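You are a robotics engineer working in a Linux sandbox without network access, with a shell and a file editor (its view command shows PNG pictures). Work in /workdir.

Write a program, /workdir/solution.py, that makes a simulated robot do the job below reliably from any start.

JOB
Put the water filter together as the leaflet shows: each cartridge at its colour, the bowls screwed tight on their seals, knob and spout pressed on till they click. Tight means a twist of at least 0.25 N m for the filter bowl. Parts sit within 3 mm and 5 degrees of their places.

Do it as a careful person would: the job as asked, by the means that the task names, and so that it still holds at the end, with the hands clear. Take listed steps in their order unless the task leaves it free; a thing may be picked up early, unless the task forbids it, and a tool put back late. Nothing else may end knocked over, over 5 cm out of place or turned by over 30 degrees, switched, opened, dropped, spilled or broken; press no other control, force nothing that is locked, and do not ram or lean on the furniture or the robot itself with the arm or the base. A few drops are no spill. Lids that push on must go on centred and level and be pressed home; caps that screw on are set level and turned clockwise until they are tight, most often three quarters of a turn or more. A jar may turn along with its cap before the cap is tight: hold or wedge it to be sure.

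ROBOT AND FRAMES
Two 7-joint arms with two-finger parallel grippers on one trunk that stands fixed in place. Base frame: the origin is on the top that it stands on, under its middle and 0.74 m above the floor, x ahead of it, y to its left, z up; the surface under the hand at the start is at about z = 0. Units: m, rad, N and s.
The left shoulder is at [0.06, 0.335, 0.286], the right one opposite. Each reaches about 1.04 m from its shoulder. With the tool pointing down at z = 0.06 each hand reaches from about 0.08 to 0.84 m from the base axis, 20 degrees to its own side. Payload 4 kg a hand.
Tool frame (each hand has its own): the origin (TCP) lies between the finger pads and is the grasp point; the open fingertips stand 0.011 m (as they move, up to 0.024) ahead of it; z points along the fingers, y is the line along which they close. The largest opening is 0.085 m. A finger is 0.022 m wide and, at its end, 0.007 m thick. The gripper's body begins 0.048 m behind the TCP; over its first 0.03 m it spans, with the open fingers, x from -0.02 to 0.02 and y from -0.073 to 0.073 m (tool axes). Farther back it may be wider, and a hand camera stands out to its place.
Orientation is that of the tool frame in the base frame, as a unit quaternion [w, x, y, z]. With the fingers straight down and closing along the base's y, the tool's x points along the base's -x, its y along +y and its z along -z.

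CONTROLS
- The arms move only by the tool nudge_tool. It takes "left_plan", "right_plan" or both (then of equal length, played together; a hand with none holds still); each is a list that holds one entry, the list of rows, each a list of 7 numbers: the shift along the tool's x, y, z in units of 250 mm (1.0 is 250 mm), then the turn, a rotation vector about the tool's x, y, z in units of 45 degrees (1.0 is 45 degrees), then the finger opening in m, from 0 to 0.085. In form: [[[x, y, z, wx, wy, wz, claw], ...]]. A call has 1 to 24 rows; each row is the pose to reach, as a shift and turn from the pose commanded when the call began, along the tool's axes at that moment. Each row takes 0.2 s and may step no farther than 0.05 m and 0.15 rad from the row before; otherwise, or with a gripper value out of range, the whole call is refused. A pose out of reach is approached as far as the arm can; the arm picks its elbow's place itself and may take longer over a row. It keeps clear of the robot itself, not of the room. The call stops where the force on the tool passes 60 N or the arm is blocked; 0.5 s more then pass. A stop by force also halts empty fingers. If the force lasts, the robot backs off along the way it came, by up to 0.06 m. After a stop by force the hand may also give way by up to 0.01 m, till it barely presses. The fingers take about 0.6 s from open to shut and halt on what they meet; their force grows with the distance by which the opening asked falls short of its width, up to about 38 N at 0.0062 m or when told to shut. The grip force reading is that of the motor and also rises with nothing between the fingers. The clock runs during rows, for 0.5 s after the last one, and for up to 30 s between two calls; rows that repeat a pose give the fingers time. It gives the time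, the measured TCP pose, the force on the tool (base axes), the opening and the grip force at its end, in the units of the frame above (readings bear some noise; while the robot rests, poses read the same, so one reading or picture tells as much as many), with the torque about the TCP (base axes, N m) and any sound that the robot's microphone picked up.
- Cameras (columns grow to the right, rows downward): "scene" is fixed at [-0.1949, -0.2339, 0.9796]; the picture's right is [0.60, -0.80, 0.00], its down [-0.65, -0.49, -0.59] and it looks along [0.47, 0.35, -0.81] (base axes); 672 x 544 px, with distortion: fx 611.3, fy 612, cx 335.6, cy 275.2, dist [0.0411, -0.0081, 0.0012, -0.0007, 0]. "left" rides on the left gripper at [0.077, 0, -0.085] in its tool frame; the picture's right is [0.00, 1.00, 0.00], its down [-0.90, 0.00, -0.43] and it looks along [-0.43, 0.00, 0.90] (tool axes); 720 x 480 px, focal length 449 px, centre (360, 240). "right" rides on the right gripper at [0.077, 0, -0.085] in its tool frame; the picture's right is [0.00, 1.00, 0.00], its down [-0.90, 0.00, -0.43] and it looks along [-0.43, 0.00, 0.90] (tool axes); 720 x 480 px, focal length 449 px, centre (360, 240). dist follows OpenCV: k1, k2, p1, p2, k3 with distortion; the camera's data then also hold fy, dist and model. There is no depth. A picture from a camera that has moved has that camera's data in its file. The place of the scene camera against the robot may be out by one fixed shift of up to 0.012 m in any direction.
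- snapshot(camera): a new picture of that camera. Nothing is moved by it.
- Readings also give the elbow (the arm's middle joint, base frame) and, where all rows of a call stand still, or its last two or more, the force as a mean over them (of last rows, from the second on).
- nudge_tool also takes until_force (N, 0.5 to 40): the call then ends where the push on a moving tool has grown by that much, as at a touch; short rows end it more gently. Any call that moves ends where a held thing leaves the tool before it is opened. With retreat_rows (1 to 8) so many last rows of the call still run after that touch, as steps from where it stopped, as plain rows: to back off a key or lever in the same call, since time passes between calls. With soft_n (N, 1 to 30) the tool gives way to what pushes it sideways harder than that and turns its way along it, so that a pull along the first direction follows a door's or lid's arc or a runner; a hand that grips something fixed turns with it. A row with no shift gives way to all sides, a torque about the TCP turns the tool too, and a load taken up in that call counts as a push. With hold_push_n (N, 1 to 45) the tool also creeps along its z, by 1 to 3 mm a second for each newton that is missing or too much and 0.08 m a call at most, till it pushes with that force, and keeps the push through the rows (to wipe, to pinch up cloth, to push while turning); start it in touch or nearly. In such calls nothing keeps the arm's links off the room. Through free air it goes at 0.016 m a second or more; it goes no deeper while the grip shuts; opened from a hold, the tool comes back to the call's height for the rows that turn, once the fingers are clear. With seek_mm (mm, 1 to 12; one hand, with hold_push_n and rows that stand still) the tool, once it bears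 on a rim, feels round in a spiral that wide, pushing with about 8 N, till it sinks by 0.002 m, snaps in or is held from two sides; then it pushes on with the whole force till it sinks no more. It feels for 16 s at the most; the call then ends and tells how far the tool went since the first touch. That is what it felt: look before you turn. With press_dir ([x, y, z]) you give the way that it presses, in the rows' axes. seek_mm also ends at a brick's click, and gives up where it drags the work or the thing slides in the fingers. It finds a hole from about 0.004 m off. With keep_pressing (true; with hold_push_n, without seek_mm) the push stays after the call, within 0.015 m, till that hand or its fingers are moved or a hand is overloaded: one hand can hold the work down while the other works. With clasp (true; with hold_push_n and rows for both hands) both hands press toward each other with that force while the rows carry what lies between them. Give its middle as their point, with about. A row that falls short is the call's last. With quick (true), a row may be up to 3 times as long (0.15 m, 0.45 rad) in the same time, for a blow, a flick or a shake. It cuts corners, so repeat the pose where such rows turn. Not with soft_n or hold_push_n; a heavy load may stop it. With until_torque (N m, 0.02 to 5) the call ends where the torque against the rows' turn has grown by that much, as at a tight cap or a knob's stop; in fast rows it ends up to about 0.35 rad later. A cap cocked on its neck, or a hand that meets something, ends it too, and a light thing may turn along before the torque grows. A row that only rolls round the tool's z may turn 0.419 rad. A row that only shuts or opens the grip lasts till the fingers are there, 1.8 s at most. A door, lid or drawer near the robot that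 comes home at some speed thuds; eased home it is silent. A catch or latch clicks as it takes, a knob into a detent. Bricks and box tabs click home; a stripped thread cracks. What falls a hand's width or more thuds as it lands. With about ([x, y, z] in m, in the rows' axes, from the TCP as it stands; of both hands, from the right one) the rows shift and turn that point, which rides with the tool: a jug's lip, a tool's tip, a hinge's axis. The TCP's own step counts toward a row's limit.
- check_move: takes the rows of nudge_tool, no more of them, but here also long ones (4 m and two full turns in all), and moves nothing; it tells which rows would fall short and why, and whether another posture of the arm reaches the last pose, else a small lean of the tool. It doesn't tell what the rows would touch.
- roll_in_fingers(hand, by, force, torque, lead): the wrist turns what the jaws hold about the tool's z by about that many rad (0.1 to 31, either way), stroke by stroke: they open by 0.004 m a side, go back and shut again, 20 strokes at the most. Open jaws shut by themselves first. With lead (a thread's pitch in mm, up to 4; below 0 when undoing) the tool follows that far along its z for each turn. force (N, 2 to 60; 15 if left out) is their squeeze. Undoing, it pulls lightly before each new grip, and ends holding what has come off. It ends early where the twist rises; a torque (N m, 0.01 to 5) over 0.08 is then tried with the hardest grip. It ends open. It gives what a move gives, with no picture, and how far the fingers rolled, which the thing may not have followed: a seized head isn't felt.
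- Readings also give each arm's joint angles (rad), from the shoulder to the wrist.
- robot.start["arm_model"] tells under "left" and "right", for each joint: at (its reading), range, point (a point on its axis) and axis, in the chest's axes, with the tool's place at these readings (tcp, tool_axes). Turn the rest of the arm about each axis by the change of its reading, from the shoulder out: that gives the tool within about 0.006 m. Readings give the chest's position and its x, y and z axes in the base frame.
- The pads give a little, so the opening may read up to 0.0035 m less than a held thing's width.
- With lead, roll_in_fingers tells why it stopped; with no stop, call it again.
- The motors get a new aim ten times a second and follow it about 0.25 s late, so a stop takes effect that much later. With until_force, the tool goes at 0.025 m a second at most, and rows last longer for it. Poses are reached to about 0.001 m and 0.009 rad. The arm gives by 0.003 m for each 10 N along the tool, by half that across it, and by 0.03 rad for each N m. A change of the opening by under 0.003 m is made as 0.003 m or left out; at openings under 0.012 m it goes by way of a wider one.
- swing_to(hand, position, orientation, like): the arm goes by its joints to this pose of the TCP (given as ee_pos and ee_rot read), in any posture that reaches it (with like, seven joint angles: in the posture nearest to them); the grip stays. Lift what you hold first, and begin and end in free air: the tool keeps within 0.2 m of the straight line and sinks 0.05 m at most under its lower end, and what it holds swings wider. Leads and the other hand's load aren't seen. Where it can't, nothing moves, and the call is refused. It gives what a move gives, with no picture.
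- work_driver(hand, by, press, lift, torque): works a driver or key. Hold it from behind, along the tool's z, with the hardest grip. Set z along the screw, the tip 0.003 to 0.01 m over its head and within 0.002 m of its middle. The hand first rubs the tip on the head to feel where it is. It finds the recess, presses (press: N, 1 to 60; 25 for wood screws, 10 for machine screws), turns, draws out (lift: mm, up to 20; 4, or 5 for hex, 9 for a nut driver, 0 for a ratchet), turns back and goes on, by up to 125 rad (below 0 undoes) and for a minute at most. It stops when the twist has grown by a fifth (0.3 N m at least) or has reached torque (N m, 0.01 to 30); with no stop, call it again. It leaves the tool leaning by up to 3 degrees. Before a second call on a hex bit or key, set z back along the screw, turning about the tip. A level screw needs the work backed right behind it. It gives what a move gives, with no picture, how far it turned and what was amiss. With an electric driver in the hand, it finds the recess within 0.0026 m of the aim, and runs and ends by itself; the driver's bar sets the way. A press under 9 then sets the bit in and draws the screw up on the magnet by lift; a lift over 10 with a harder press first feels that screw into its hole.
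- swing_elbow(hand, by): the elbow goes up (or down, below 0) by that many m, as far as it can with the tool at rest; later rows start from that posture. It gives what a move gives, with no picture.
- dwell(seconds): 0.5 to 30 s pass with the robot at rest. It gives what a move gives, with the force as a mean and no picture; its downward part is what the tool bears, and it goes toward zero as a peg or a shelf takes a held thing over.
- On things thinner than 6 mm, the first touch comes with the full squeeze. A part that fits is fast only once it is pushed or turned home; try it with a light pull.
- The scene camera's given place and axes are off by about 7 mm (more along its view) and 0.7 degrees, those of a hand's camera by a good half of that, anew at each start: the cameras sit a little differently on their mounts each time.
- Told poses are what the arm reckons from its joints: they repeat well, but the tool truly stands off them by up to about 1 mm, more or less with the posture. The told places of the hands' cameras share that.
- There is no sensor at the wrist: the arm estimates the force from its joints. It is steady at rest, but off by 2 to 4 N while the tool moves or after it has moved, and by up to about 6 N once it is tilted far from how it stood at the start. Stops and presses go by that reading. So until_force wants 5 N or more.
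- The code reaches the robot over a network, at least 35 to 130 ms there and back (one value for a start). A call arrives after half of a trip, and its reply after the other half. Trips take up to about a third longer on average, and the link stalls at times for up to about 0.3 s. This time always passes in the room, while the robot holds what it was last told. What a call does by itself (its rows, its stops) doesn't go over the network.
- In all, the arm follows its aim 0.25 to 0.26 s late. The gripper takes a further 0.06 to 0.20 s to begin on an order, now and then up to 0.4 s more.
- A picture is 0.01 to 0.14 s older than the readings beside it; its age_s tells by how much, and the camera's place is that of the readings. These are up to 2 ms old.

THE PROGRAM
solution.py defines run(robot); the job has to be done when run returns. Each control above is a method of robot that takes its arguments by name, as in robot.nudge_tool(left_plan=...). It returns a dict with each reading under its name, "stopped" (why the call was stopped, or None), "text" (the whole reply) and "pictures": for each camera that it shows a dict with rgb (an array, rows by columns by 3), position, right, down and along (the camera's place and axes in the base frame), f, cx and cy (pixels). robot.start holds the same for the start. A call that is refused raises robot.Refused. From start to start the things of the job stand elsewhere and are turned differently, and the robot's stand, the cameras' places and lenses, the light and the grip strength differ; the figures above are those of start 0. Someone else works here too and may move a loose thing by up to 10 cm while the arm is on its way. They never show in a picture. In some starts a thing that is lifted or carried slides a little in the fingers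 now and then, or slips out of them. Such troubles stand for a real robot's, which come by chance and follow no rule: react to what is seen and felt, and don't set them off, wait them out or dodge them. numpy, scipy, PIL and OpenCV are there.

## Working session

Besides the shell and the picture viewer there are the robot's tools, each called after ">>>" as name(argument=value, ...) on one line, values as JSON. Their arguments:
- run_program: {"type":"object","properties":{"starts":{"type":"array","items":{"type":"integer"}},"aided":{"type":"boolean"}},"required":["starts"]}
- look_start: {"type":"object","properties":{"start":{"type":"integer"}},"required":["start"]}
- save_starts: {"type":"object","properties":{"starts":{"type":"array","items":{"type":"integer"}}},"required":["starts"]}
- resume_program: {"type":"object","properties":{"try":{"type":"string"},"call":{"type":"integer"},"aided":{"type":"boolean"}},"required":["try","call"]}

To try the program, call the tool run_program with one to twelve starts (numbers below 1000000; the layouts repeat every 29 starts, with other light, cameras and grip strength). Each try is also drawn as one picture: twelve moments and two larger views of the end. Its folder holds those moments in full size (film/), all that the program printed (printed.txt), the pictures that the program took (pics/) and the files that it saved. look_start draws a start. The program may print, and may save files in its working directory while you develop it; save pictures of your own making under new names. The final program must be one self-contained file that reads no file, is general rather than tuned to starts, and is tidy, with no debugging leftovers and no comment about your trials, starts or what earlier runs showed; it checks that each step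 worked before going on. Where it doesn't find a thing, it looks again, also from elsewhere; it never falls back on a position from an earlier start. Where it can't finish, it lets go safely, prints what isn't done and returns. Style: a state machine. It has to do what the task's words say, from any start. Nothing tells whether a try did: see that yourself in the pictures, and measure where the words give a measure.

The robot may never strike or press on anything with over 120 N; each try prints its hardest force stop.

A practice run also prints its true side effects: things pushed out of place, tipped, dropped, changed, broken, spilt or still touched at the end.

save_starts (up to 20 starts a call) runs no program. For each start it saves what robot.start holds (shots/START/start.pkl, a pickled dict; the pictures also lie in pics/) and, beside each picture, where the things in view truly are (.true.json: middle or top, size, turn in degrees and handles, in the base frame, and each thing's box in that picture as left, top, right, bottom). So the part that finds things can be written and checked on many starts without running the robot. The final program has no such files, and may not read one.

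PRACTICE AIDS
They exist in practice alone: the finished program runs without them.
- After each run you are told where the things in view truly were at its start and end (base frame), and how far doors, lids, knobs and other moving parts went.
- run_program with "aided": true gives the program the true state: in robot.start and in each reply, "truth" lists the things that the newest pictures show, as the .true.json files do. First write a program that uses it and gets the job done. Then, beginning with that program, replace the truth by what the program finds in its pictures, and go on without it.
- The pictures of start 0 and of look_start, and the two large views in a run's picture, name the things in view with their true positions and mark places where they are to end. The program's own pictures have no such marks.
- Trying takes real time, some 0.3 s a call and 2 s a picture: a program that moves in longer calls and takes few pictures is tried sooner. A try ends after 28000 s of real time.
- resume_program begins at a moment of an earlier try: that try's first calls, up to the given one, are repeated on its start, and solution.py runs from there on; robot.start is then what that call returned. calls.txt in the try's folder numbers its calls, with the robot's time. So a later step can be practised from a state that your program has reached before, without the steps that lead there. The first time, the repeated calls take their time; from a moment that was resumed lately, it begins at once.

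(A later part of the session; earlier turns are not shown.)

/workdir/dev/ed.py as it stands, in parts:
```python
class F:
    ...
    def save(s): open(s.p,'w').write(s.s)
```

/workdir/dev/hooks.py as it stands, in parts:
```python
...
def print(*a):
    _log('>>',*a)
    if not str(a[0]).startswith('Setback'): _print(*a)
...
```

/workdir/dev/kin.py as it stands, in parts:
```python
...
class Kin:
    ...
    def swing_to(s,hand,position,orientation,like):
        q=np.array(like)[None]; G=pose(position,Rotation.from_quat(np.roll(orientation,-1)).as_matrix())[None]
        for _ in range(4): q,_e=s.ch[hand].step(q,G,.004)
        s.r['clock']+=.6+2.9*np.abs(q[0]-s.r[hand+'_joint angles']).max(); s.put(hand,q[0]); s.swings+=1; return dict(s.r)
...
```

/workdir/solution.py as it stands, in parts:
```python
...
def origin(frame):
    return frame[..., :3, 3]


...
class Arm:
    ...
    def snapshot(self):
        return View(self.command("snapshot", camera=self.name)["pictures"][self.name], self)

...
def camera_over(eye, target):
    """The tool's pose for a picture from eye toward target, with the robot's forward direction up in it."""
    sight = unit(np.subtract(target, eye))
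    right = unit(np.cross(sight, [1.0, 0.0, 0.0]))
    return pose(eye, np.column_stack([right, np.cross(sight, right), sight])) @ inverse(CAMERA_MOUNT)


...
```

View /workdir/runs/101_start634/film.png

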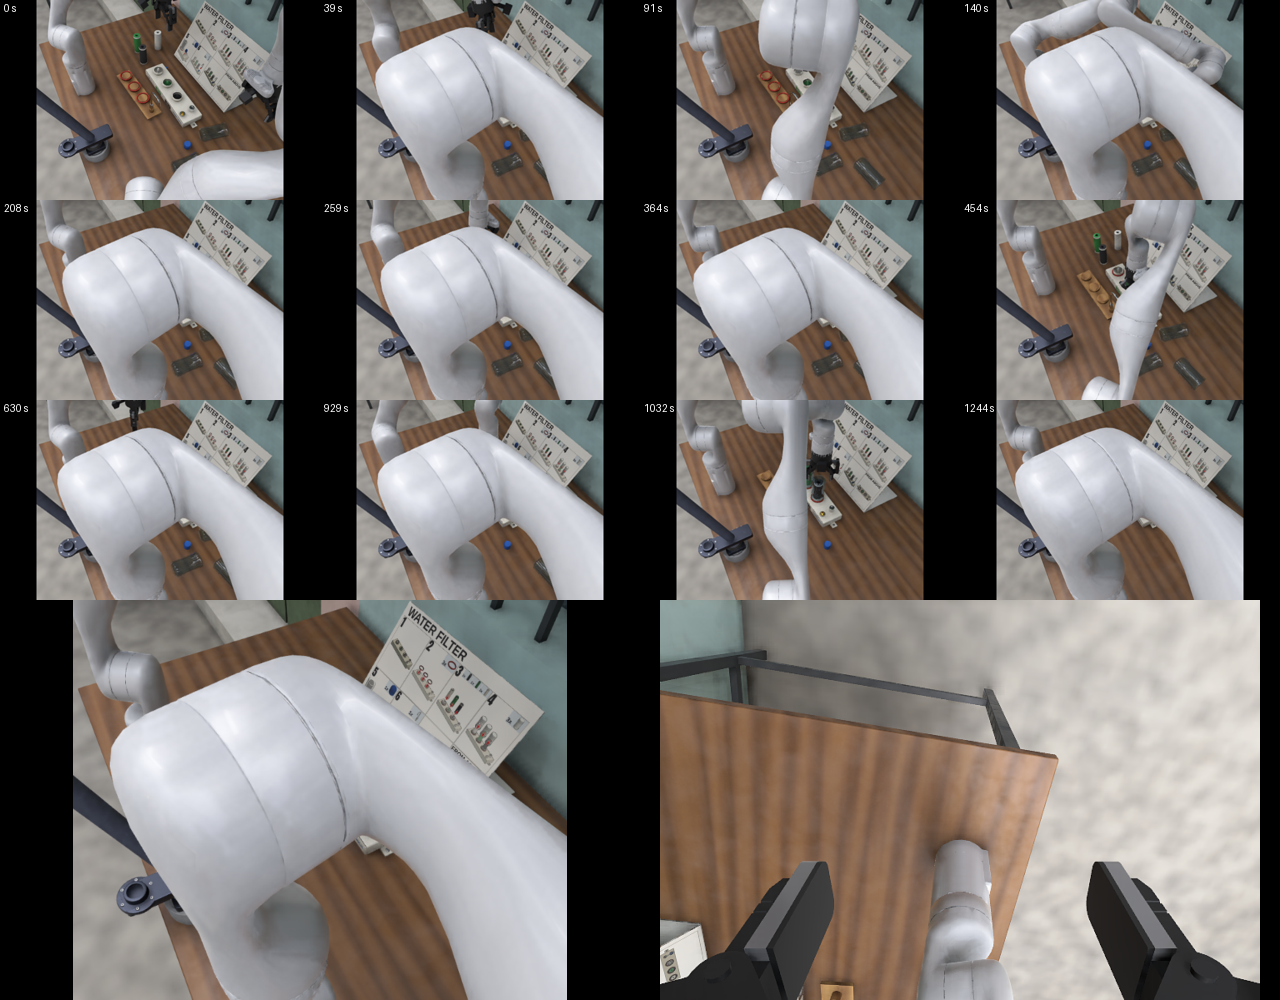

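View /workdir/runs/101_start644/film.png

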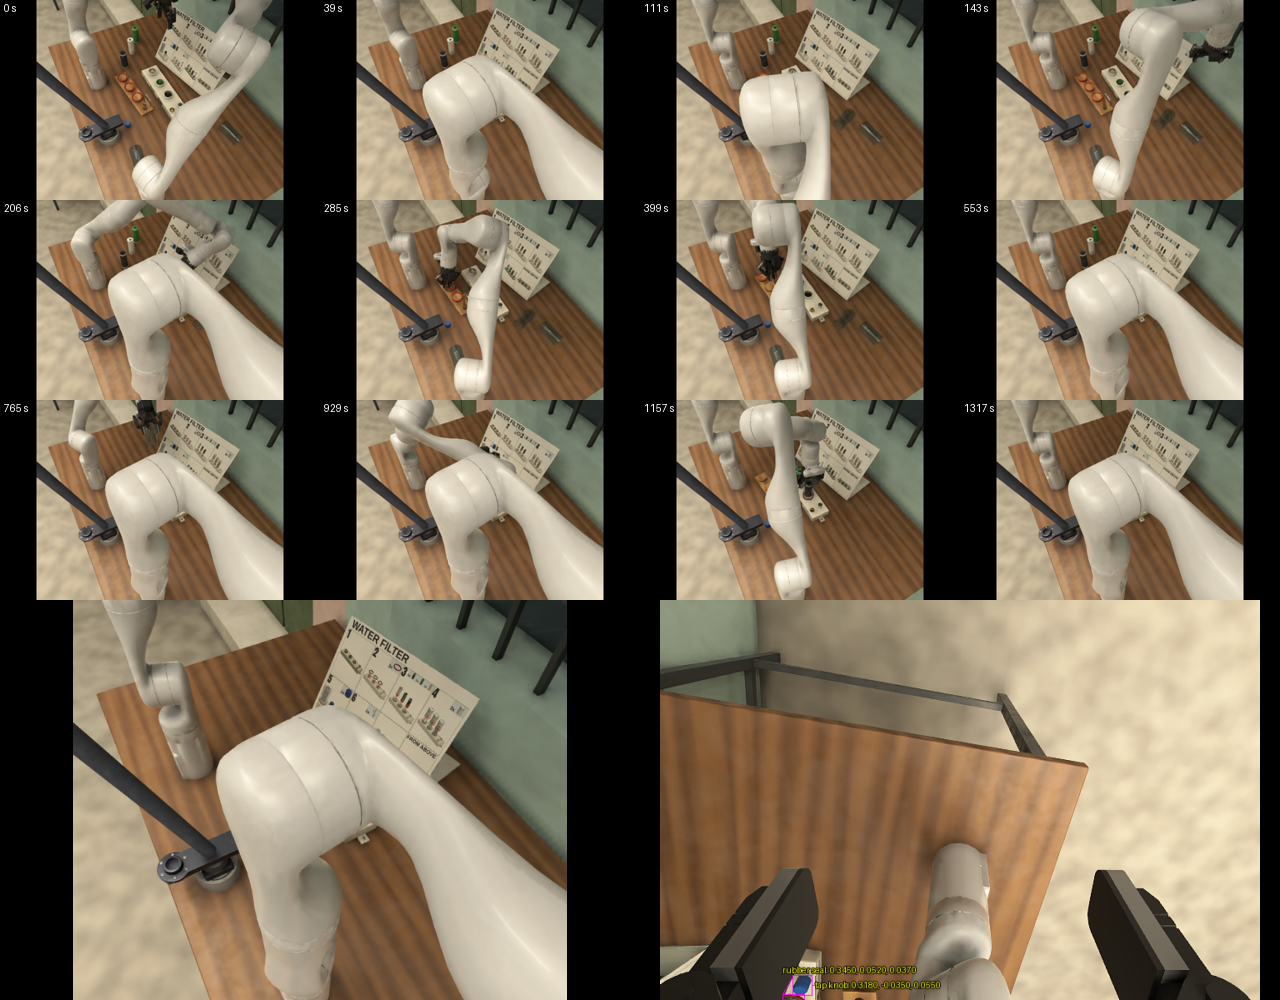

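View /workdir/runs/101_start643/film.png

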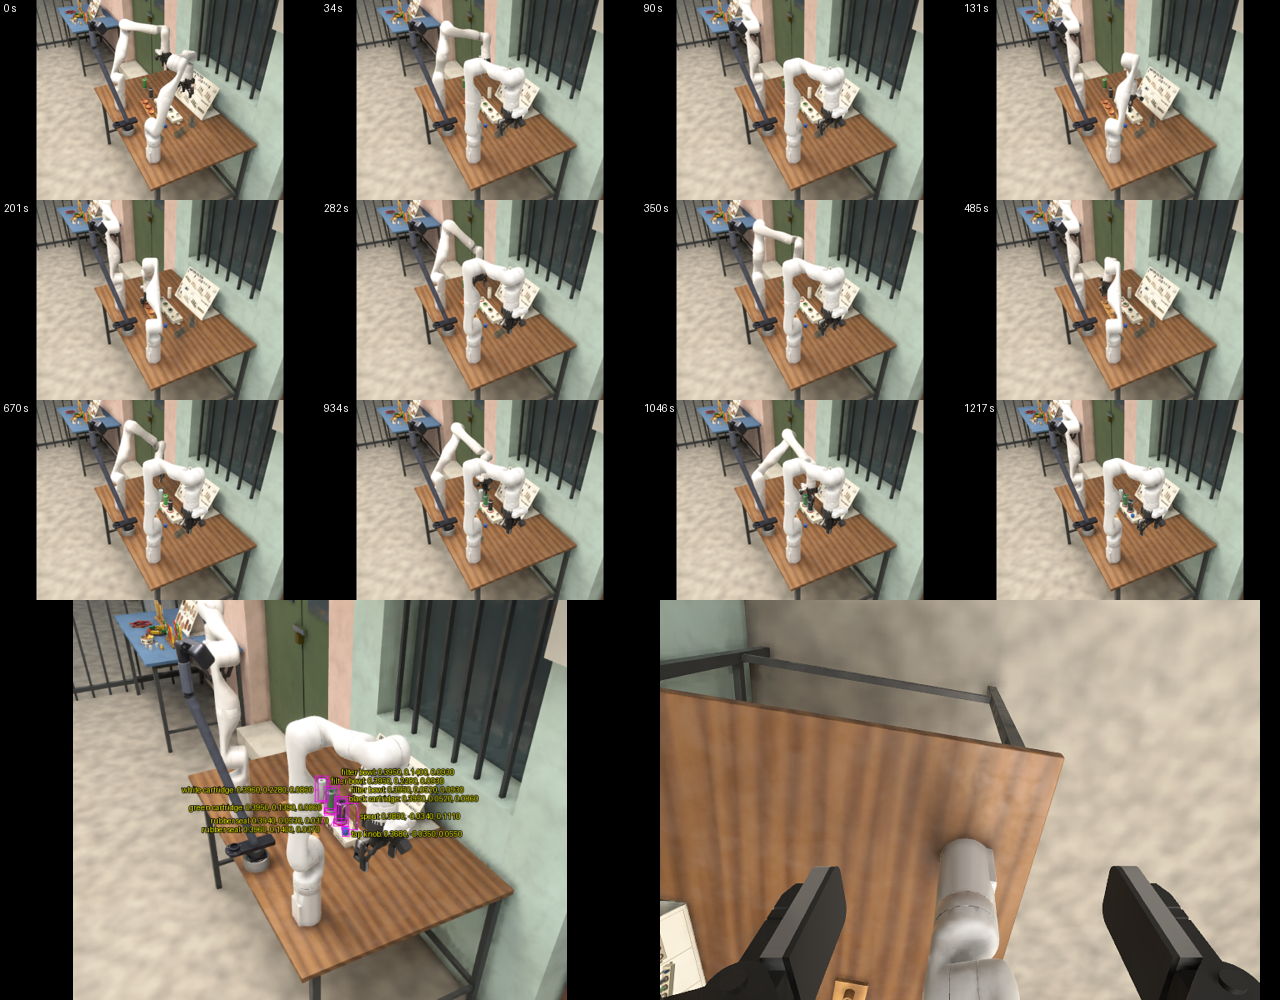

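```bash
cd /workdir; for s in 634 643 644; do echo == $s; ls runs/101_start$s/pics/*.png | tail -10 | xargs -n1 basename | tr '\n' ' '; echo; tail -3 runs/101_start$s/calls.txt | cut -c1-200; done
python - <<'E'
import glob
from PIL import Image, ImageDraw
rows=[]
W,H=540,360
im=Image.new('RGB',(W*3,H*3))
for r,s in enumerate((634,643,644)):
    fs=sorted(glob.glob(f'runs/101_start{s}/pics/*.png'))[-3:]
    for c,f in enumerate(fs):
        p=Image.open(f).convert('RGB').resize((W,H))
        ImageDraw.Draw(p).text((5,5),f'{s} '+f.split('/')[-1],fill=(255,255,0))
        im.paste(p,(c*W,r*H))
im.save('view/m.png')
E
```

```text
== 634
591_left.png 600_left.png 609_left.png 625_left.png 628_left.png 631_left.png 639_left.png 643_left.png 646_right.png 663_right.png 
611 1239.5 s snapshot
612 1239.7 s check_move
613 1244.2 s nudge_tool
== 643
539_left.png 548_left.png 558_left.png 575_left.png 578_left.png 581_left.png 589_left.png 593_left.png 596_right.png 611_right.png 
559 1210.0 s check_move
560 1215.2 s nudge_tool
561 1216.8 s nudge_tool
== 644
609_right.png 619_right.png 629_right.png 643_right.png 646_right.png 649_right.png 658_right.png 662_right.png 668_left.png 685_right.png 
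631 1312.0 s snapshot
632 1312.2 s check_move
633 1317.2 s nudge_tool
```

View /workdir/view/m.png

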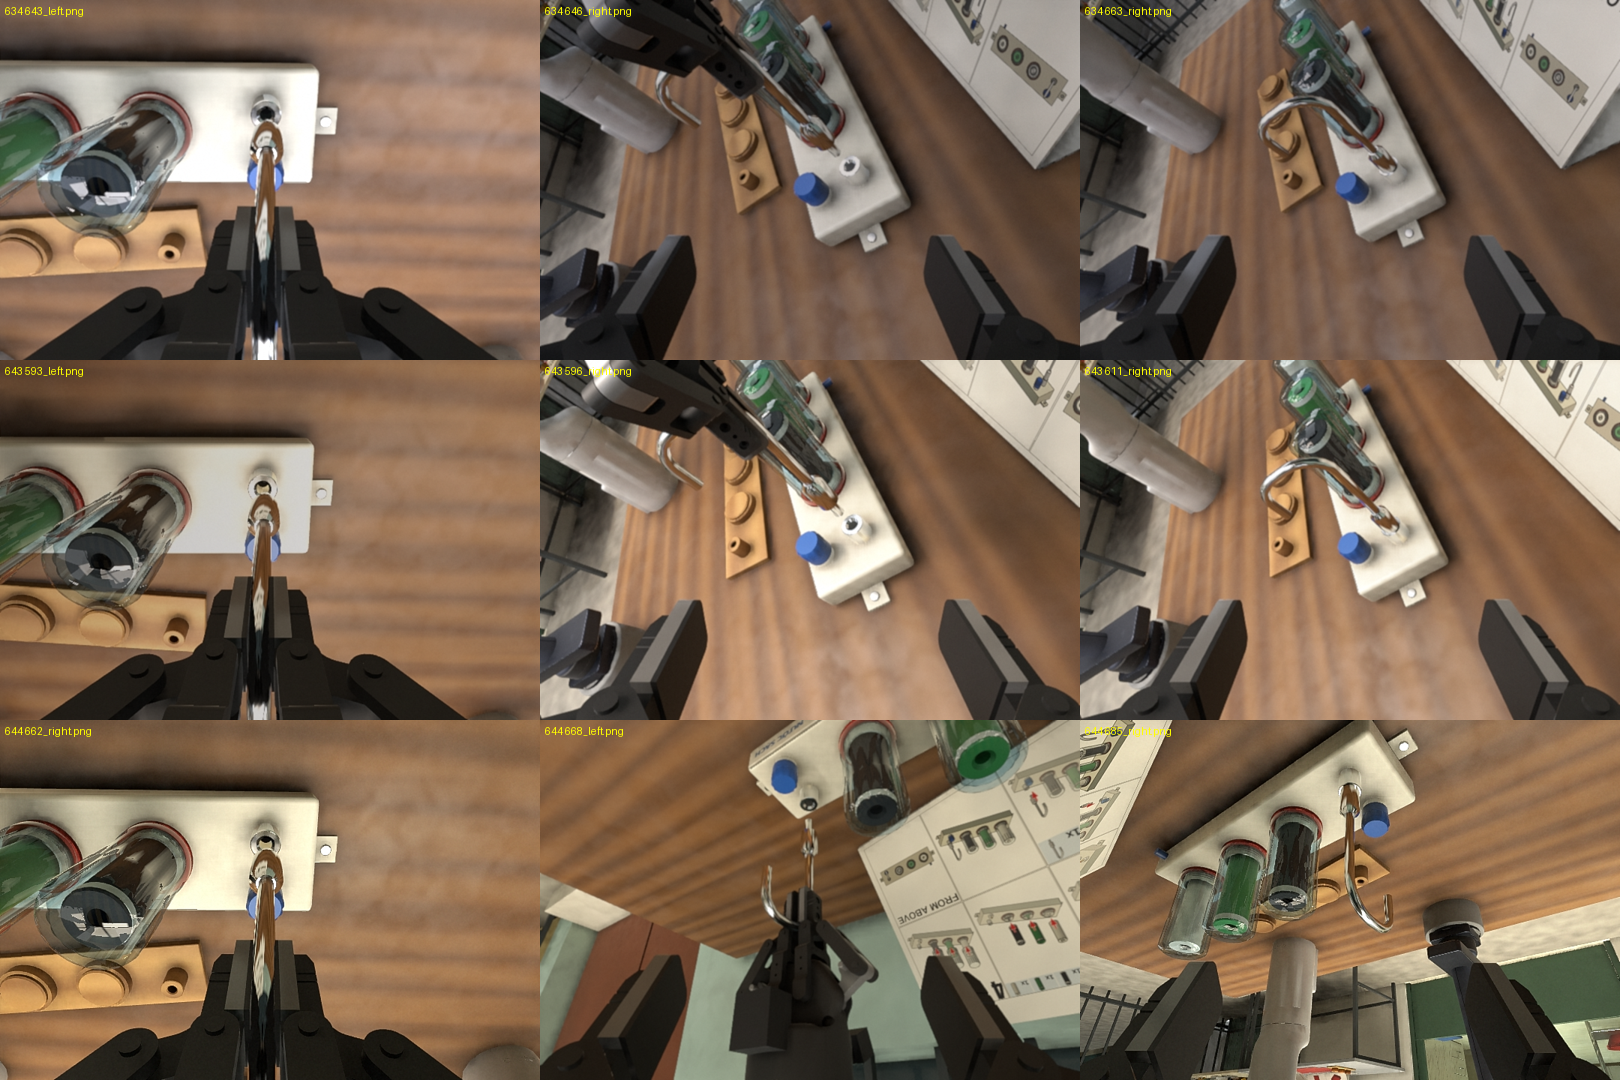

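```bash
cd /workdir; cat dev/build.sh; cat dev/o_res.py | head -40; tail -2 runs/101_start634/calls.txt; cat runs/101_start634/pics/663_right.json | head -30
```

```text
cd /workdir; if [ "$1" = final ]; then cat src/[0-9]*.py > solution.py; else cat src/[0-9]*.py dev/hooks.py $1 > solution.py; fi; python -c "import ast;ast.parse(open('solution.py').read())"; python -m pyflakes solution.py 2>/dev/null | head
_ST={'heads': {'left': [[5.8493944218224086e-05, 0.999999998289229, 0.0, 0.34533078584533344], [-0.999999998289229, 5.8493944218224825e-05, 0.0, 0.08940703761286825], [0.0, 0.0, 0.9999999999999997, -0.0007364662629879211], [0.0, 0.0, 0.0, 1.0]], 'right': [[-0.00033522067895111083, 0.9999999438135466, 0.0, 0.34477837325681576], [-0.9999999438135465, -0.00033522067895111056, 0.0, 0.09103095486900885], [0.0, 0.0, 0.9999999999999997, 0.0009141571755755534], [0.0, 0.0, 0.0, 1.0]]}, 'lens': {'right': [[0.9999931237339855, -0.0025470887581276404, 0.0026953336721934076, 0.00032285311550184047], [0.0025578897810387886, 0.9999886825744817, -0.004011473896323934, 0.0006093093833903142], [-0.0026850855878904757, 0.004018340678818905, 0.9999883215585945, -0.0031885699660403285], [0.0, 0.0, 0.0, 1.0]], 'left': [[0.9999975692996645, -0.0012686576514669352, 0.0018033032261588289, -0.002286058979034], [0.0012643063962877454, 0.9999962918101885, 0.00241203134486818, 0.002444951721197518], [-0.001806356581189424, -0.002409745554139503, 0.9999954650908502, 0.0041516995896395854], [0.0, 0.0, 0.0, 1.0]]}, 'leaflet': [[-0.14576872626274975, 0.9893186940737224, 0.0, 0.5371373015617202], [-0.9893186940737224, -0.14576872626274975, 0.0, 0.025749708477009615], [0.0, 0.0, 1.0, -0.000538716511498532], [0.0, 0.0, 0.0, 1.0]], 'board': [[0.019118791925368857, 0.9998172191932456, 0.0, 0.23390154289601053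], [-0.9998172191932457, 0.01911879192536886, 0.0, 0.15215855660419253], [0.0, 0.0, 0.9999999999999998, 0.0], [0.0, 0.0, 0.0, 1.0]], 'parts': [([[-0.999999998289229, 5.849394421844613e-05, 0.0, 0.34533078584533344], [-5.849394421844687e-05, -0.999999998289229, 0.0, 0.08940703761286825], [0.0, 0.0, 0.9999999999999997, 0.03376353373701207], [0.0, 0.0, 0.0, 1.0]], np.True_), ([[-0.999999998289229, 5.849394421844613e-05, 0.0, 0.34532563837824226], [-5.849394421844687e-05, -0.999999998289229, 0.0, 0.1774070374623204], [0.0, 0.0, 0.9999999999999997, 0.03376353373701207], [0.0, 0.0, 0.0, 1.0]], np.True_), ([[-0.9999999438135466, -0.0003352206789508888, 0.0, 0.34474887383706804], [0.0003352206789508885, -0.9999999438135465, 0.0, 0.0030309598134167642], [0.0, 0.0, 0.9999999999999997, 0.03541415717557554], [0.0, 0.0, 0.0, 1.0]], np.True_), ([[-0.999999998289229, 5.849394421844613e-05, 0.0, 0.34532563837824226], [-5.849394421844687e-05, -0.999999998289229, 0.0, 0.1774070374623204], [0.0, 0.0, 0.9999999999999997, 0.03326353373701207], [0.0, 0.0, 0.0, 1.0]], np.True_), ([[-0.999999998289229, 5.849394421844613e-05, 0.0, 0.34533078584533344], [-5.849394421844687e-05, -0.999999998289229, 0.0, 0.08940703761286825], [0.0, 0.0, 0.9999999999999997, 0.03326353373701207], [0.0, 0.0, 0.0, 1.0]], np.True_), ([[-0.9999999438135466, -0.0003352206789508888, 0.0, 0.34474887383706804], [0.0003352206789508885, -0.9999999438135465, 0.0, 0.0030309598134167642], [0.0, 0.0, 0.9999999999999997, 0.03491415717557554], [0.0, 0.0, 0.0, 1.0]], np.True_), ([[2.3337130417413323e-17, -0.9944615429927736, -0.10510109185175931, 0.3710670086498605], [2.2081482042696744e-16, 0.1051010918517593, -0.9944615429927736, -0.33335023124777946], [0.9999999999999999, 0.0, 2.2204460492503128e-16, 0.02849999999999999], [0.0, 0.0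, 0.0, 1.0]], False), (None, False), ([[-0.00033522067895111083, 0.9999999438135466, 0.0, 0.3448078726765635], [-0.9999999438135465, -0.00033522067895111056, 0.0, 0.17903094992460095], [0.0, 0.0, 0.9999999999999997, 0.04041415717557554], [0.0, 0.0, 0.0, 1.0]], np.True_), ([[0.9927928270823163, -0.11984324133592955, 0.0, 0.17913964675175045], [0.11984324133592955, 0.9927928270823163, 0.0, -0.08365940538136557], [0.0, 0.0, 1.0, 0.0], [0.0, 0.0, 0.0, 1.0]], False), ([[0.019108382687855238, 0.9998172191932456, 0.000630805627767952, 0.23683952879623957], [-0.9992728681199446, 0.019118791925368857, -0.03298798015420296, -0.0014834153500252432], [-0.03299401082611981, 0.0, 0.9994555494115812, 0.011505444505884184], [0.0, 0.0, 0.0, 1.0]], False)], 'step': 'bowl at the green neck', 'hand': 'right', 'eye': [0.471, 0.0259, 0.3186], 'along': [-0.1666, -0.1619, -0.9727], 'model': {'left': {'at': [0.33528, 0.40823, -0.35692, 1.35298, 0.14137, 1.40429, 2.45289], 'range': [[-3.05433, 3.05433], [-2.19911, 2.19911], [-3.05433, 3.05433], [0.03491, 2.53073], [-3.05433, 3.05433], [-2.04204, 2.04204], [-3.05433, 3.05433]], 'point': [[0.06, 0.33, -0.1283], [0.0618, 0.3351, 0.0], [0.1427, 0.3136, 0.1931], [0.2177, 0.2812, 0.3871], [0.3726, 0.1456, 0.3536], [0.4531, 0.0791, 0.3362], [0.4532, 0.0789, 0.1687]], 'axis': [[0.0, 0.0, -1.0], [0.3291, 0.9443, 0.0], [0.3748, -0.1306, 0.9178], [0.6111, 0.7793, -0.1387], [0.7617, -0.6266, -0.1648], [0.6354, 0.7722, 0.0003], [0.0009, -0.0004, -1.0]], 'slides': [False, False, False, False, False, False, False], 'tcp': [0.4533, 0.0788, 0.0267], 'tool_axes': [[-1.0, -0.0003, -0.0009], [-0.0003, 1.0, -0.0004], [0.0009, -0.0004, -1.0]]}, 'right': {'at': [-0.71628, 0.67509, -1.46608, 1.59925, 0.67527, 1.48353, 2.35183], 'range': [[-3.05433, 3.05433], [-2.19911,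 2.19911], [-3.05433, 3.05433], [0.03491, 2.53073], [-3.05433, 3.05433], [-2.04204, 2.04204], [-3.05433, 3.05433]], 'point': [[0.06, -0.33, -0.1283], [0.0565, -0.3341, 0.0], [0.1515, -0.4252, 0.1643], [0.2473, -0.5078, 0.3325], [0.3901, -0.3564, 0.3182], [0.4642, -0.2813, 0.3089], [0.4642, -0.2814, 0.1414]], 'axis': [[0.0, 0.0, 1.0], [0.6565, 0.7543, 0.0], [-0.4714, 0.4103, -0.7806], [-0.5169, 0.5886, 0.6216], [-0.7008, -0.7079, 0.0875], [-0.7108, 0.7034, -0.0014], [-0.0007, 0.0013, 1.0]], 'slides': [False, False, False, False, False, False, False], 'tcp': [0.4643, -0.2816, -0.0006], 'tool_axes': [[-1.0, -0.0008, -0.0007], [-0.0008, 1.0, -0.0013], [0.0007, -0.0013, -1.0]]}}, 'tries': 0}
_init=Job.__init__
def _i(self,robot):
    if 'arm_model' not in robot.start: robot.start['arm_model']=_ST['model']
    _init(self,robot)
Job.__init__=_i
def survey(self):
    s=self.scene; _S['job']=self; A=np.array
    for a in self.arms: a.lens=A(_ST['lens'][a.name]); self.heads[a]=s.head=A(_ST['heads'][a.name])
    s.leaflet,s.board=A(_ST['leaflet']),A(_ST['board']); self.rough=[]
    for p,(f,seated) in zip(s.parts,_ST['parts']): p.frame,p.seated=None if f is None else A(f),seated
    colours=dict(zip(('white','green','black'),NECKS)); necks=sorted(colours,key=lambda c:-norm(carry(s.head,colours[c])))
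    self.steps=[Step(f"{k.name} at the {c} neck",k,colours[c]) for ks in ([SEAL]*3,[CARTRIDGES[c] for c in necks],[BOWL]*3) for k,c in zip(ks,necks)]
    k=[q.name for q in self.steps].index(_ST['step']); self.steps=self.steps[k:k+1]
    e,a=A(_ST['eye']),A(_ST['along'])
    for p in s.lost(): s.hints.append((1.0,p.kind,e-a*e[2]/a[2]))
    self.steps[0].tries=int(_ST.get('tries',0))
    return self.search
Job.survey=survey
MOST_TRIES=14
612 1239.7 s check_move
613 1244.2 s nudge_tool
{"position": [0.4793, -0.2392, 0.3151], "right": [0.8176, -0.2232, -0.5307], "down": [-0.4857, -0.7624, -0.4277], "along": [-0.3091, 0.6074, -0.7318], "f": 448.7, "cx": 360.0, "cy": 240.0, "age_s": 0.036}
```

```bash
cd /workdir; cp dev/final_101.py solution.py; cat >> solution.py <<'E'


def run(robot):
    for eye in ((0.33, 0.33, 0.48), (0.42, 0.3, 0.46)):
        tool = camera_over(np.array(eye), np.array([0.41, 0.17, 0.03]))
        q = np.roll(Rotation.from_matrix(tool[:3, :3]).as_quat(), 1)
        try:
            robot.swing_to(hand="left", position=origin(tool).tolist(), orientation=q.tolist())
        except robot.Refused as e:
            print(e)
        robot.snapshot(camera="left")
E
```

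```text
(no output)
```

>>> resume_program(try="101_start634", call=613, aided=true)

```text
start 634: the program ran to its end; ended at 1249 s after 4 calls; force stops 0; side effects: none; picture: runs/102_start634/film.png
truly, at the start (base frame, m): rubber seal middle [0.253, 0.291, 0.023], turned -86.0 degrees; white cartridge middle [0.493, 0.416, 0.052], turned -68.0 degrees; rubber seal middle [0.259, 0.211, 0.023], turned -86.0 degrees; green cartridge middle [0.388, 0.443, 0.052], turned -75.0 degrees; rubber seal middle [0.265, 0.132, 0.023], turned -86.0 degrees; black cartridge middle [0.376, 0.353, 0.052], turned 91.0 degrees; filter bowl middle [0.269, -0.225, 0.028], turned -96.0 degrees; filter bowl middle [0.435, -0.163, 0.028], turned -103.0 degrees; filter bowl middle [0.385, -0.321, 0.028], turned -172.0 degrees; spout middle [0.272, 0.027, 0.086], turned 4.0 degrees; tap knob middle [0.319, -0.155, 0.013], turned 55.0 degrees; leaflet middle [0.639, 0.115, 0.133], turned -89.0 degrees; parts board middle [0.261, 0.179, 0.016], turned -86.0 degrees
truly, at the end (base frame, m): rubber seal middle [0.396, 0.053, 0.037], turned -38.0 degrees; white cartridge middle [0.395, 0.229, 0.086], turned -95.0 degrees; rubber seal middle [0.394, 0.229, 0.037], turned -88.0 degrees; green cartridge middle [0.394, 0.14, 0.086], turned -121.0 degrees; rubber seal middle [0.395, 0.14, 0.037], turned -134.0 degrees; black cartridge middle [0.395, 0.053, 0.086], turned 13.0 degrees; filter bowl middle [0.395, 0.14, 0.093], turned 146.0 degrees; filter bowl middle [0.395, 0.228, 0.093], turned 144.0 degrees; filter bowl middle [0.395, 0.052, 0.093], turned -152.0 degrees; spout middle [0.385, -0.034, 0.111], turned -91.0 degrees; tap knob middle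 [0.368, -0.035, 0.055], turned 72.0 degrees; parts board middle [0.261, 0.179, 0.016], turned -86.0 degrees; leaflet middle [0.639, 0.115, 0.133], turned -89.0 degrees
```

>>> resume_program(try="101_start643", call=561, aided=true)

```text
start 643: the program ran to its end; ended at 1222 s after 4 calls; force stops 0; side effects: none; picture: runs/103_start643/film.png
truly, at the start (base frame, m): rubber seal middle [0.271, 0.286, 0.023], turned -95.0 degrees; white cartridge middle [0.505, 0.273, 0.052], turned 111.0 degrees; rubber seal middle [0.264, 0.207, 0.023], turned -95.0 degrees; green cartridge middle [0.37, 0.518, 0.052], turned -95.0 degrees; rubber seal middle [0.257, 0.127, 0.023], turned -95.0 degrees; black cartridge middle [0.352, 0.343, 0.052], turned -20.0 degrees; filter bowl middle [0.167, -0.168, 0.028], turned 8.0 degrees; filter bowl middle [0.485, -0.14, 0.028], turned -33.0 degrees; filter bowl middle [0.341, -0.212, 0.028], turned -72.0 degrees; spout middle [0.248, 0.023, 0.086], turned -5.0 degrees; tap knob middle [0.282, -0.074, 0.013], turned -175.0 degrees; leaflet middle [0.665, 0.073, 0.133], turned -88.0 degrees; parts board middle [0.261, 0.175, 0.016], turned -95.0 degrees
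truly, at the end (base frame, m): rubber seal middle [0.394, 0.053, 0.037], turned -112.0 degrees; white cartridge middle [0.396, 0.228, 0.086], turned 102.0 degrees; rubber seal middle [0.396, 0.228, 0.037], turned -123.0 degrees; green cartridge middle [0.395, 0.139, 0.086], turned -152.0 degrees; rubber seal middle [0.396, 0.14, 0.037], turned -132.0 degrees; black cartridge middle [0.395, 0.052, 0.086], turned -114.0 degrees; filter bowl middle [0.395, 0.052, 0.093], turned 127.0 degrees; filter bowl middle [0.395, 0.228, 0.093], turned -8.0 degrees; filter bowl middle [0.395, 0.14, 0.093], turned 131.0 degrees; spout middle [0.385, -0.034, 0.111], turned -91.0 degrees; tap knob middle [0.368, -0.035, 0.055], turned -135.0 degrees; parts board middle [0.262, 0.177, 0.016], turned -95.0 degrees; leaflet middle [0.665, 0.073, 0.133], turned -88.0 degrees
```

>>> resume_program(try="101_start644", call=633, aided=true)

```text
start 644: the program ran to its end; ended at 1322 s after 4 calls; force stops 0; side effects: none; picture: runs/104_start644/film.png
truly, at the start (base frame, m): rubber seal middle [0.19, 0.288, 0.023], turned -85.0 degrees; white cartridge middle [0.323, 0.459, 0.052], turned 26.0 degrees; rubber seal middle [0.197, 0.208, 0.023], turned -85.0 degrees; green cartridge middle [0.392, 0.543, 0.052], turned -153.0 degrees; rubber seal middle [0.205, 0.128, 0.023], turned -85.0 degrees; black cartridge middle [0.241, 0.378, 0.052], turned 33.0 degrees; filter bowl middle [0.07, -0.171, 0.028], turned 171.0 degrees; filter bowl middle [0.437, -0.146, 0.028], turned 107.0 degrees; filter bowl middle [0.497, -0.262, 0.028], turned -174.0 degrees; spout middle [0.215, 0.024, 0.086], turned 5.0 degrees; tap knob middle [0.099, 0.01, 0.013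], turned 119.0 degrees; leaflet middle [0.568, 0.174, 0.133], turned -78.0 degrees; parts board middle [0.2, 0.176, 0.016], turned -85.0 degrees
truly, at the end (base frame, m): rubber seal middle [0.345, 0.052, 0.037], turned -108.0 degrees; white cartridge middle [0.344, 0.228, 0.086], turned -15.0 degrees; rubber seal middle [0.344, 0.228, 0.037], turned -89.0 degrees; green cartridge middle [0.345, 0.139, 0.086], turned 144.0 degrees; rubber seal middle [0.345, 0.139, 0.037], turned -82.0 degrees; black cartridge middle [0.345, 0.052, 0.086], turned 65.0 degrees; filter bowl middle [0.345, 0.14, 0.093], turned 153.0 degrees; filter bowl middle [0.345, 0.228, 0.093], turned -12.0 degrees; filter bowl middle [0.345, 0.052, 0.093], turned -118.0 degrees; spout middle [0.335, -0.035, 0.111], turned -89.0 degrees; tap knob middle [0.318, -0.035, 0.055], turned 34.0 degrees; leaflet middle [0.568, 0.174, 0.133], turned -78.0 degrees; parts board middle [0.2, 0.176, 0.016], turned -85.0 degrees
```

```bash
cd /workdir; cp dev/final_101.py solution.py; cmp solution.py runs/101_start644/solution.py && echo restored
```

```text
restored
```

```bash
cd /workdir; python dev/lint.py; python -m pyflakes solution.py 2>/dev/null; grep -nE "open\(|np\.load|pickle|imread|imwrite|truth|\.save\(" solution.py; grep -n "^\s*#" solution.py | grep -v -- "-----" ; grep -c "def run(robot)" solution.py
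for s in 634 638 640 641 644; do echo == $s; grep -nE "left the tool|stopped|thud" runs/101_start$s/calls.txt | cut -c1-160 | head -8; done; sed -n 1,5p runs/101_start644/calls.txt; cat dev/mont.py
```

```text
lines 2550 longest 120
14:# Poses are 4 x 4 matrices. Every helper takes stacks of its arguments too.
692:# An outline, seen from eyes (k, 1, 3) given in its own frame, returns its points, their outward directions and the
693:# stretch of outline that each stands for, which is nil where the point is hidden.
904:# The head's frame stands under its middle neck, x toward the tap end, y toward its back. The board's stands under
905:# its middle boss, x toward the spout's holder. A part's stands at the end that goes onto the head, z upward.
1640:# A hold that costs STANDING or more only serves to stand the spout in its socket, and from SHIFTING on to shift it.
1
== 634
== 638
== 640
== 641
== 644
1 0.2 s check_move
2 3.2 s nudge_tool
3 6.2 s nudge_tool
4 6.3 s snapshot
5 6.5 s check_move
import sys,cv2,numpy as np
d=sys.argv[1]; ims=[]
for n in sys.argv[2:]:
    im=cv2.resize(cv2.imread('/workdir/runs/%s/pics/%s.png'%(d,n)),(720,480)); cv2.putText(im,n,(3,28),0,1,(0,255,255),2); ims.append(im)
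n=4 if len(ims)>9 else 3 if len(ims)>4 else 2
while len(ims)%n: ims.append(0*ims[0])
m=np.vstack([np.hstack(ims[i:i+n]) for i in range(0,len(ims),n)])
cv2.imwrite('/workdir/view/m.png',cv2.resize(m,None,fx=2.1/n,fy=2.1/n,interpolation=cv2.INTER_AREA))
```

```bash
cd /workdir; python - <<'E'
import glob
from PIL import Image, ImageDraw
for s in (644,641):
    fs=sorted(glob.glob(f'runs/101_start{s}/pics/*.png'))
    fs=[f for f in fs if 'scene' not in f][2:]
    W,H=168,112; n=11
    im=Image.new('RGB',(W*n,H*((len(fs)+n-1)//n)))
    for i,f in enumerate(fs):
        p=Image.open(f).convert('RGB').resize((W,H))
        ImageDraw.Draw(p).text((2,2),f.split('/')[-1][:-4],fill=(255,255,0))
        im.paste(p,((i%n)*W,(i//n)*H))
    im.save(f'view/all{s}.png'); print(s,len(fs))
E
```

```text
644 99
641 100
```

View /workdir/view/all644.png

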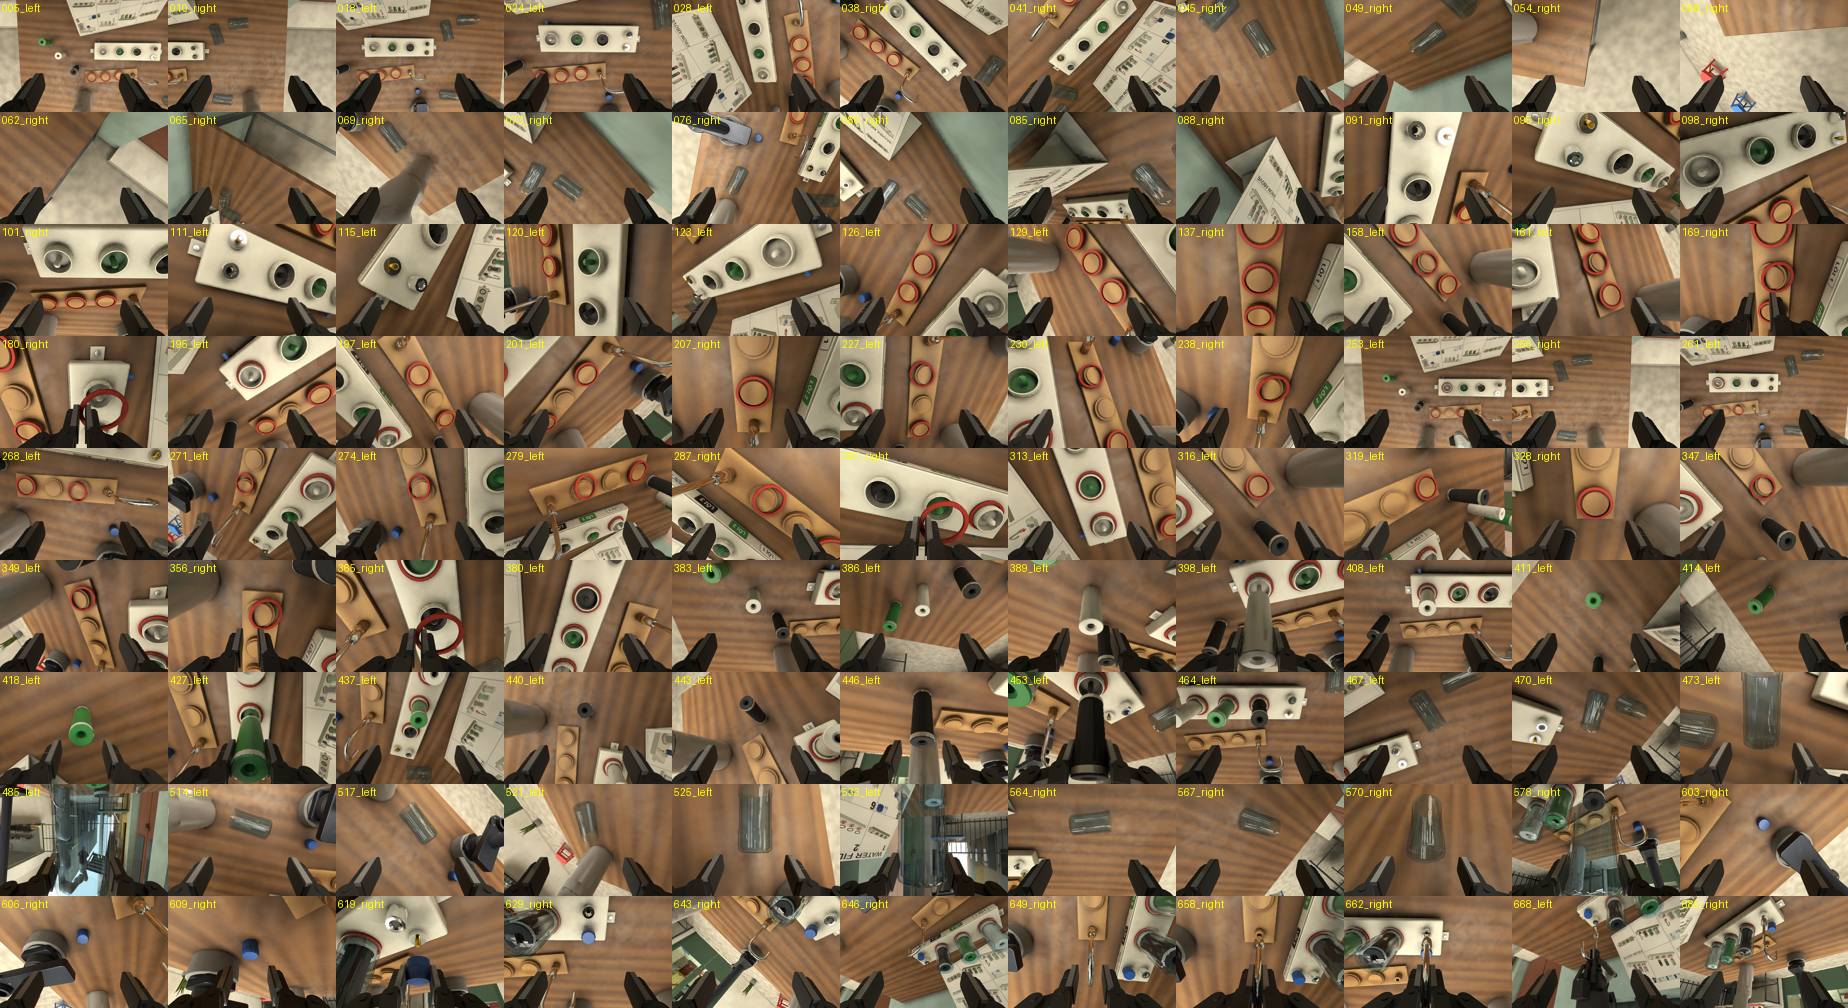

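View /workdir/view/all641.png

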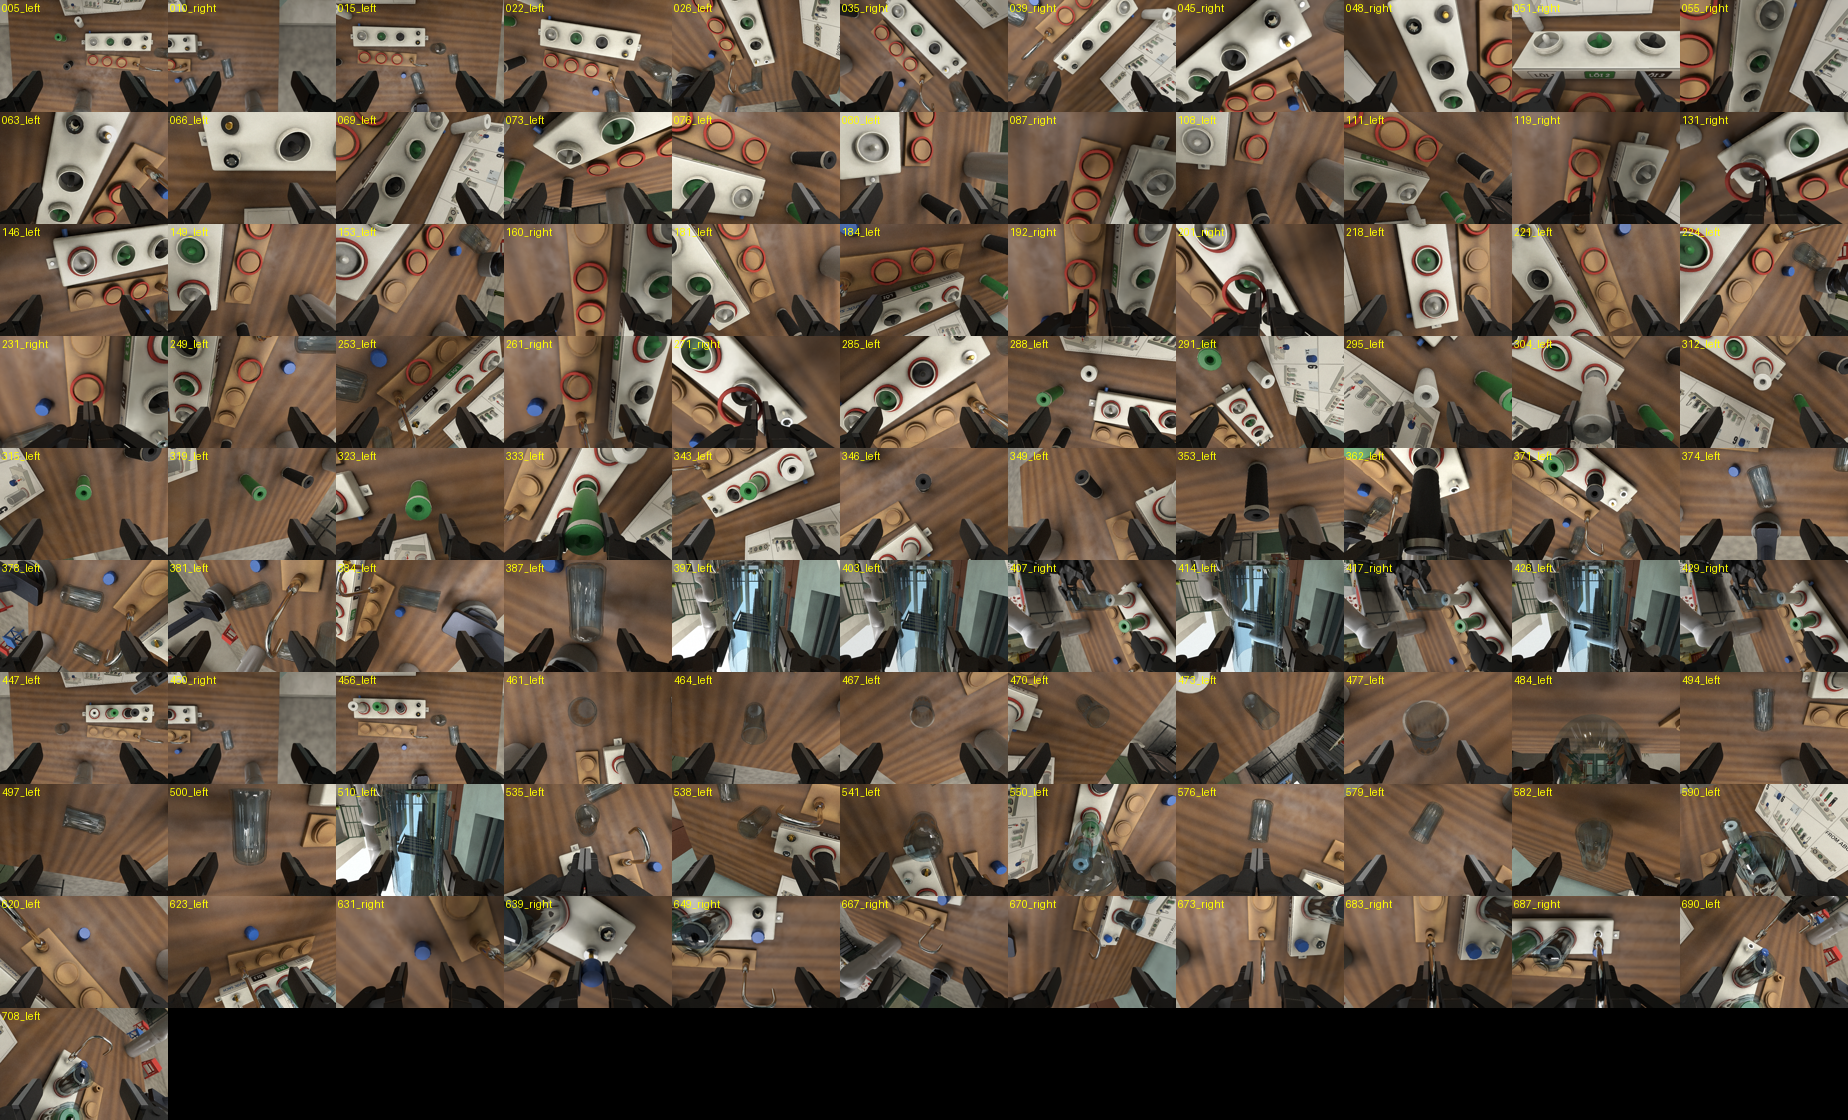

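```bash
cd /workdir; python dev/mont.py 101_start641 387_left 407_right 464_left 477_left; cmp solution.py runs/101_start633/solution.py && echo "solution.py is the tested file"
```

```text
solution.py is the tested file
```

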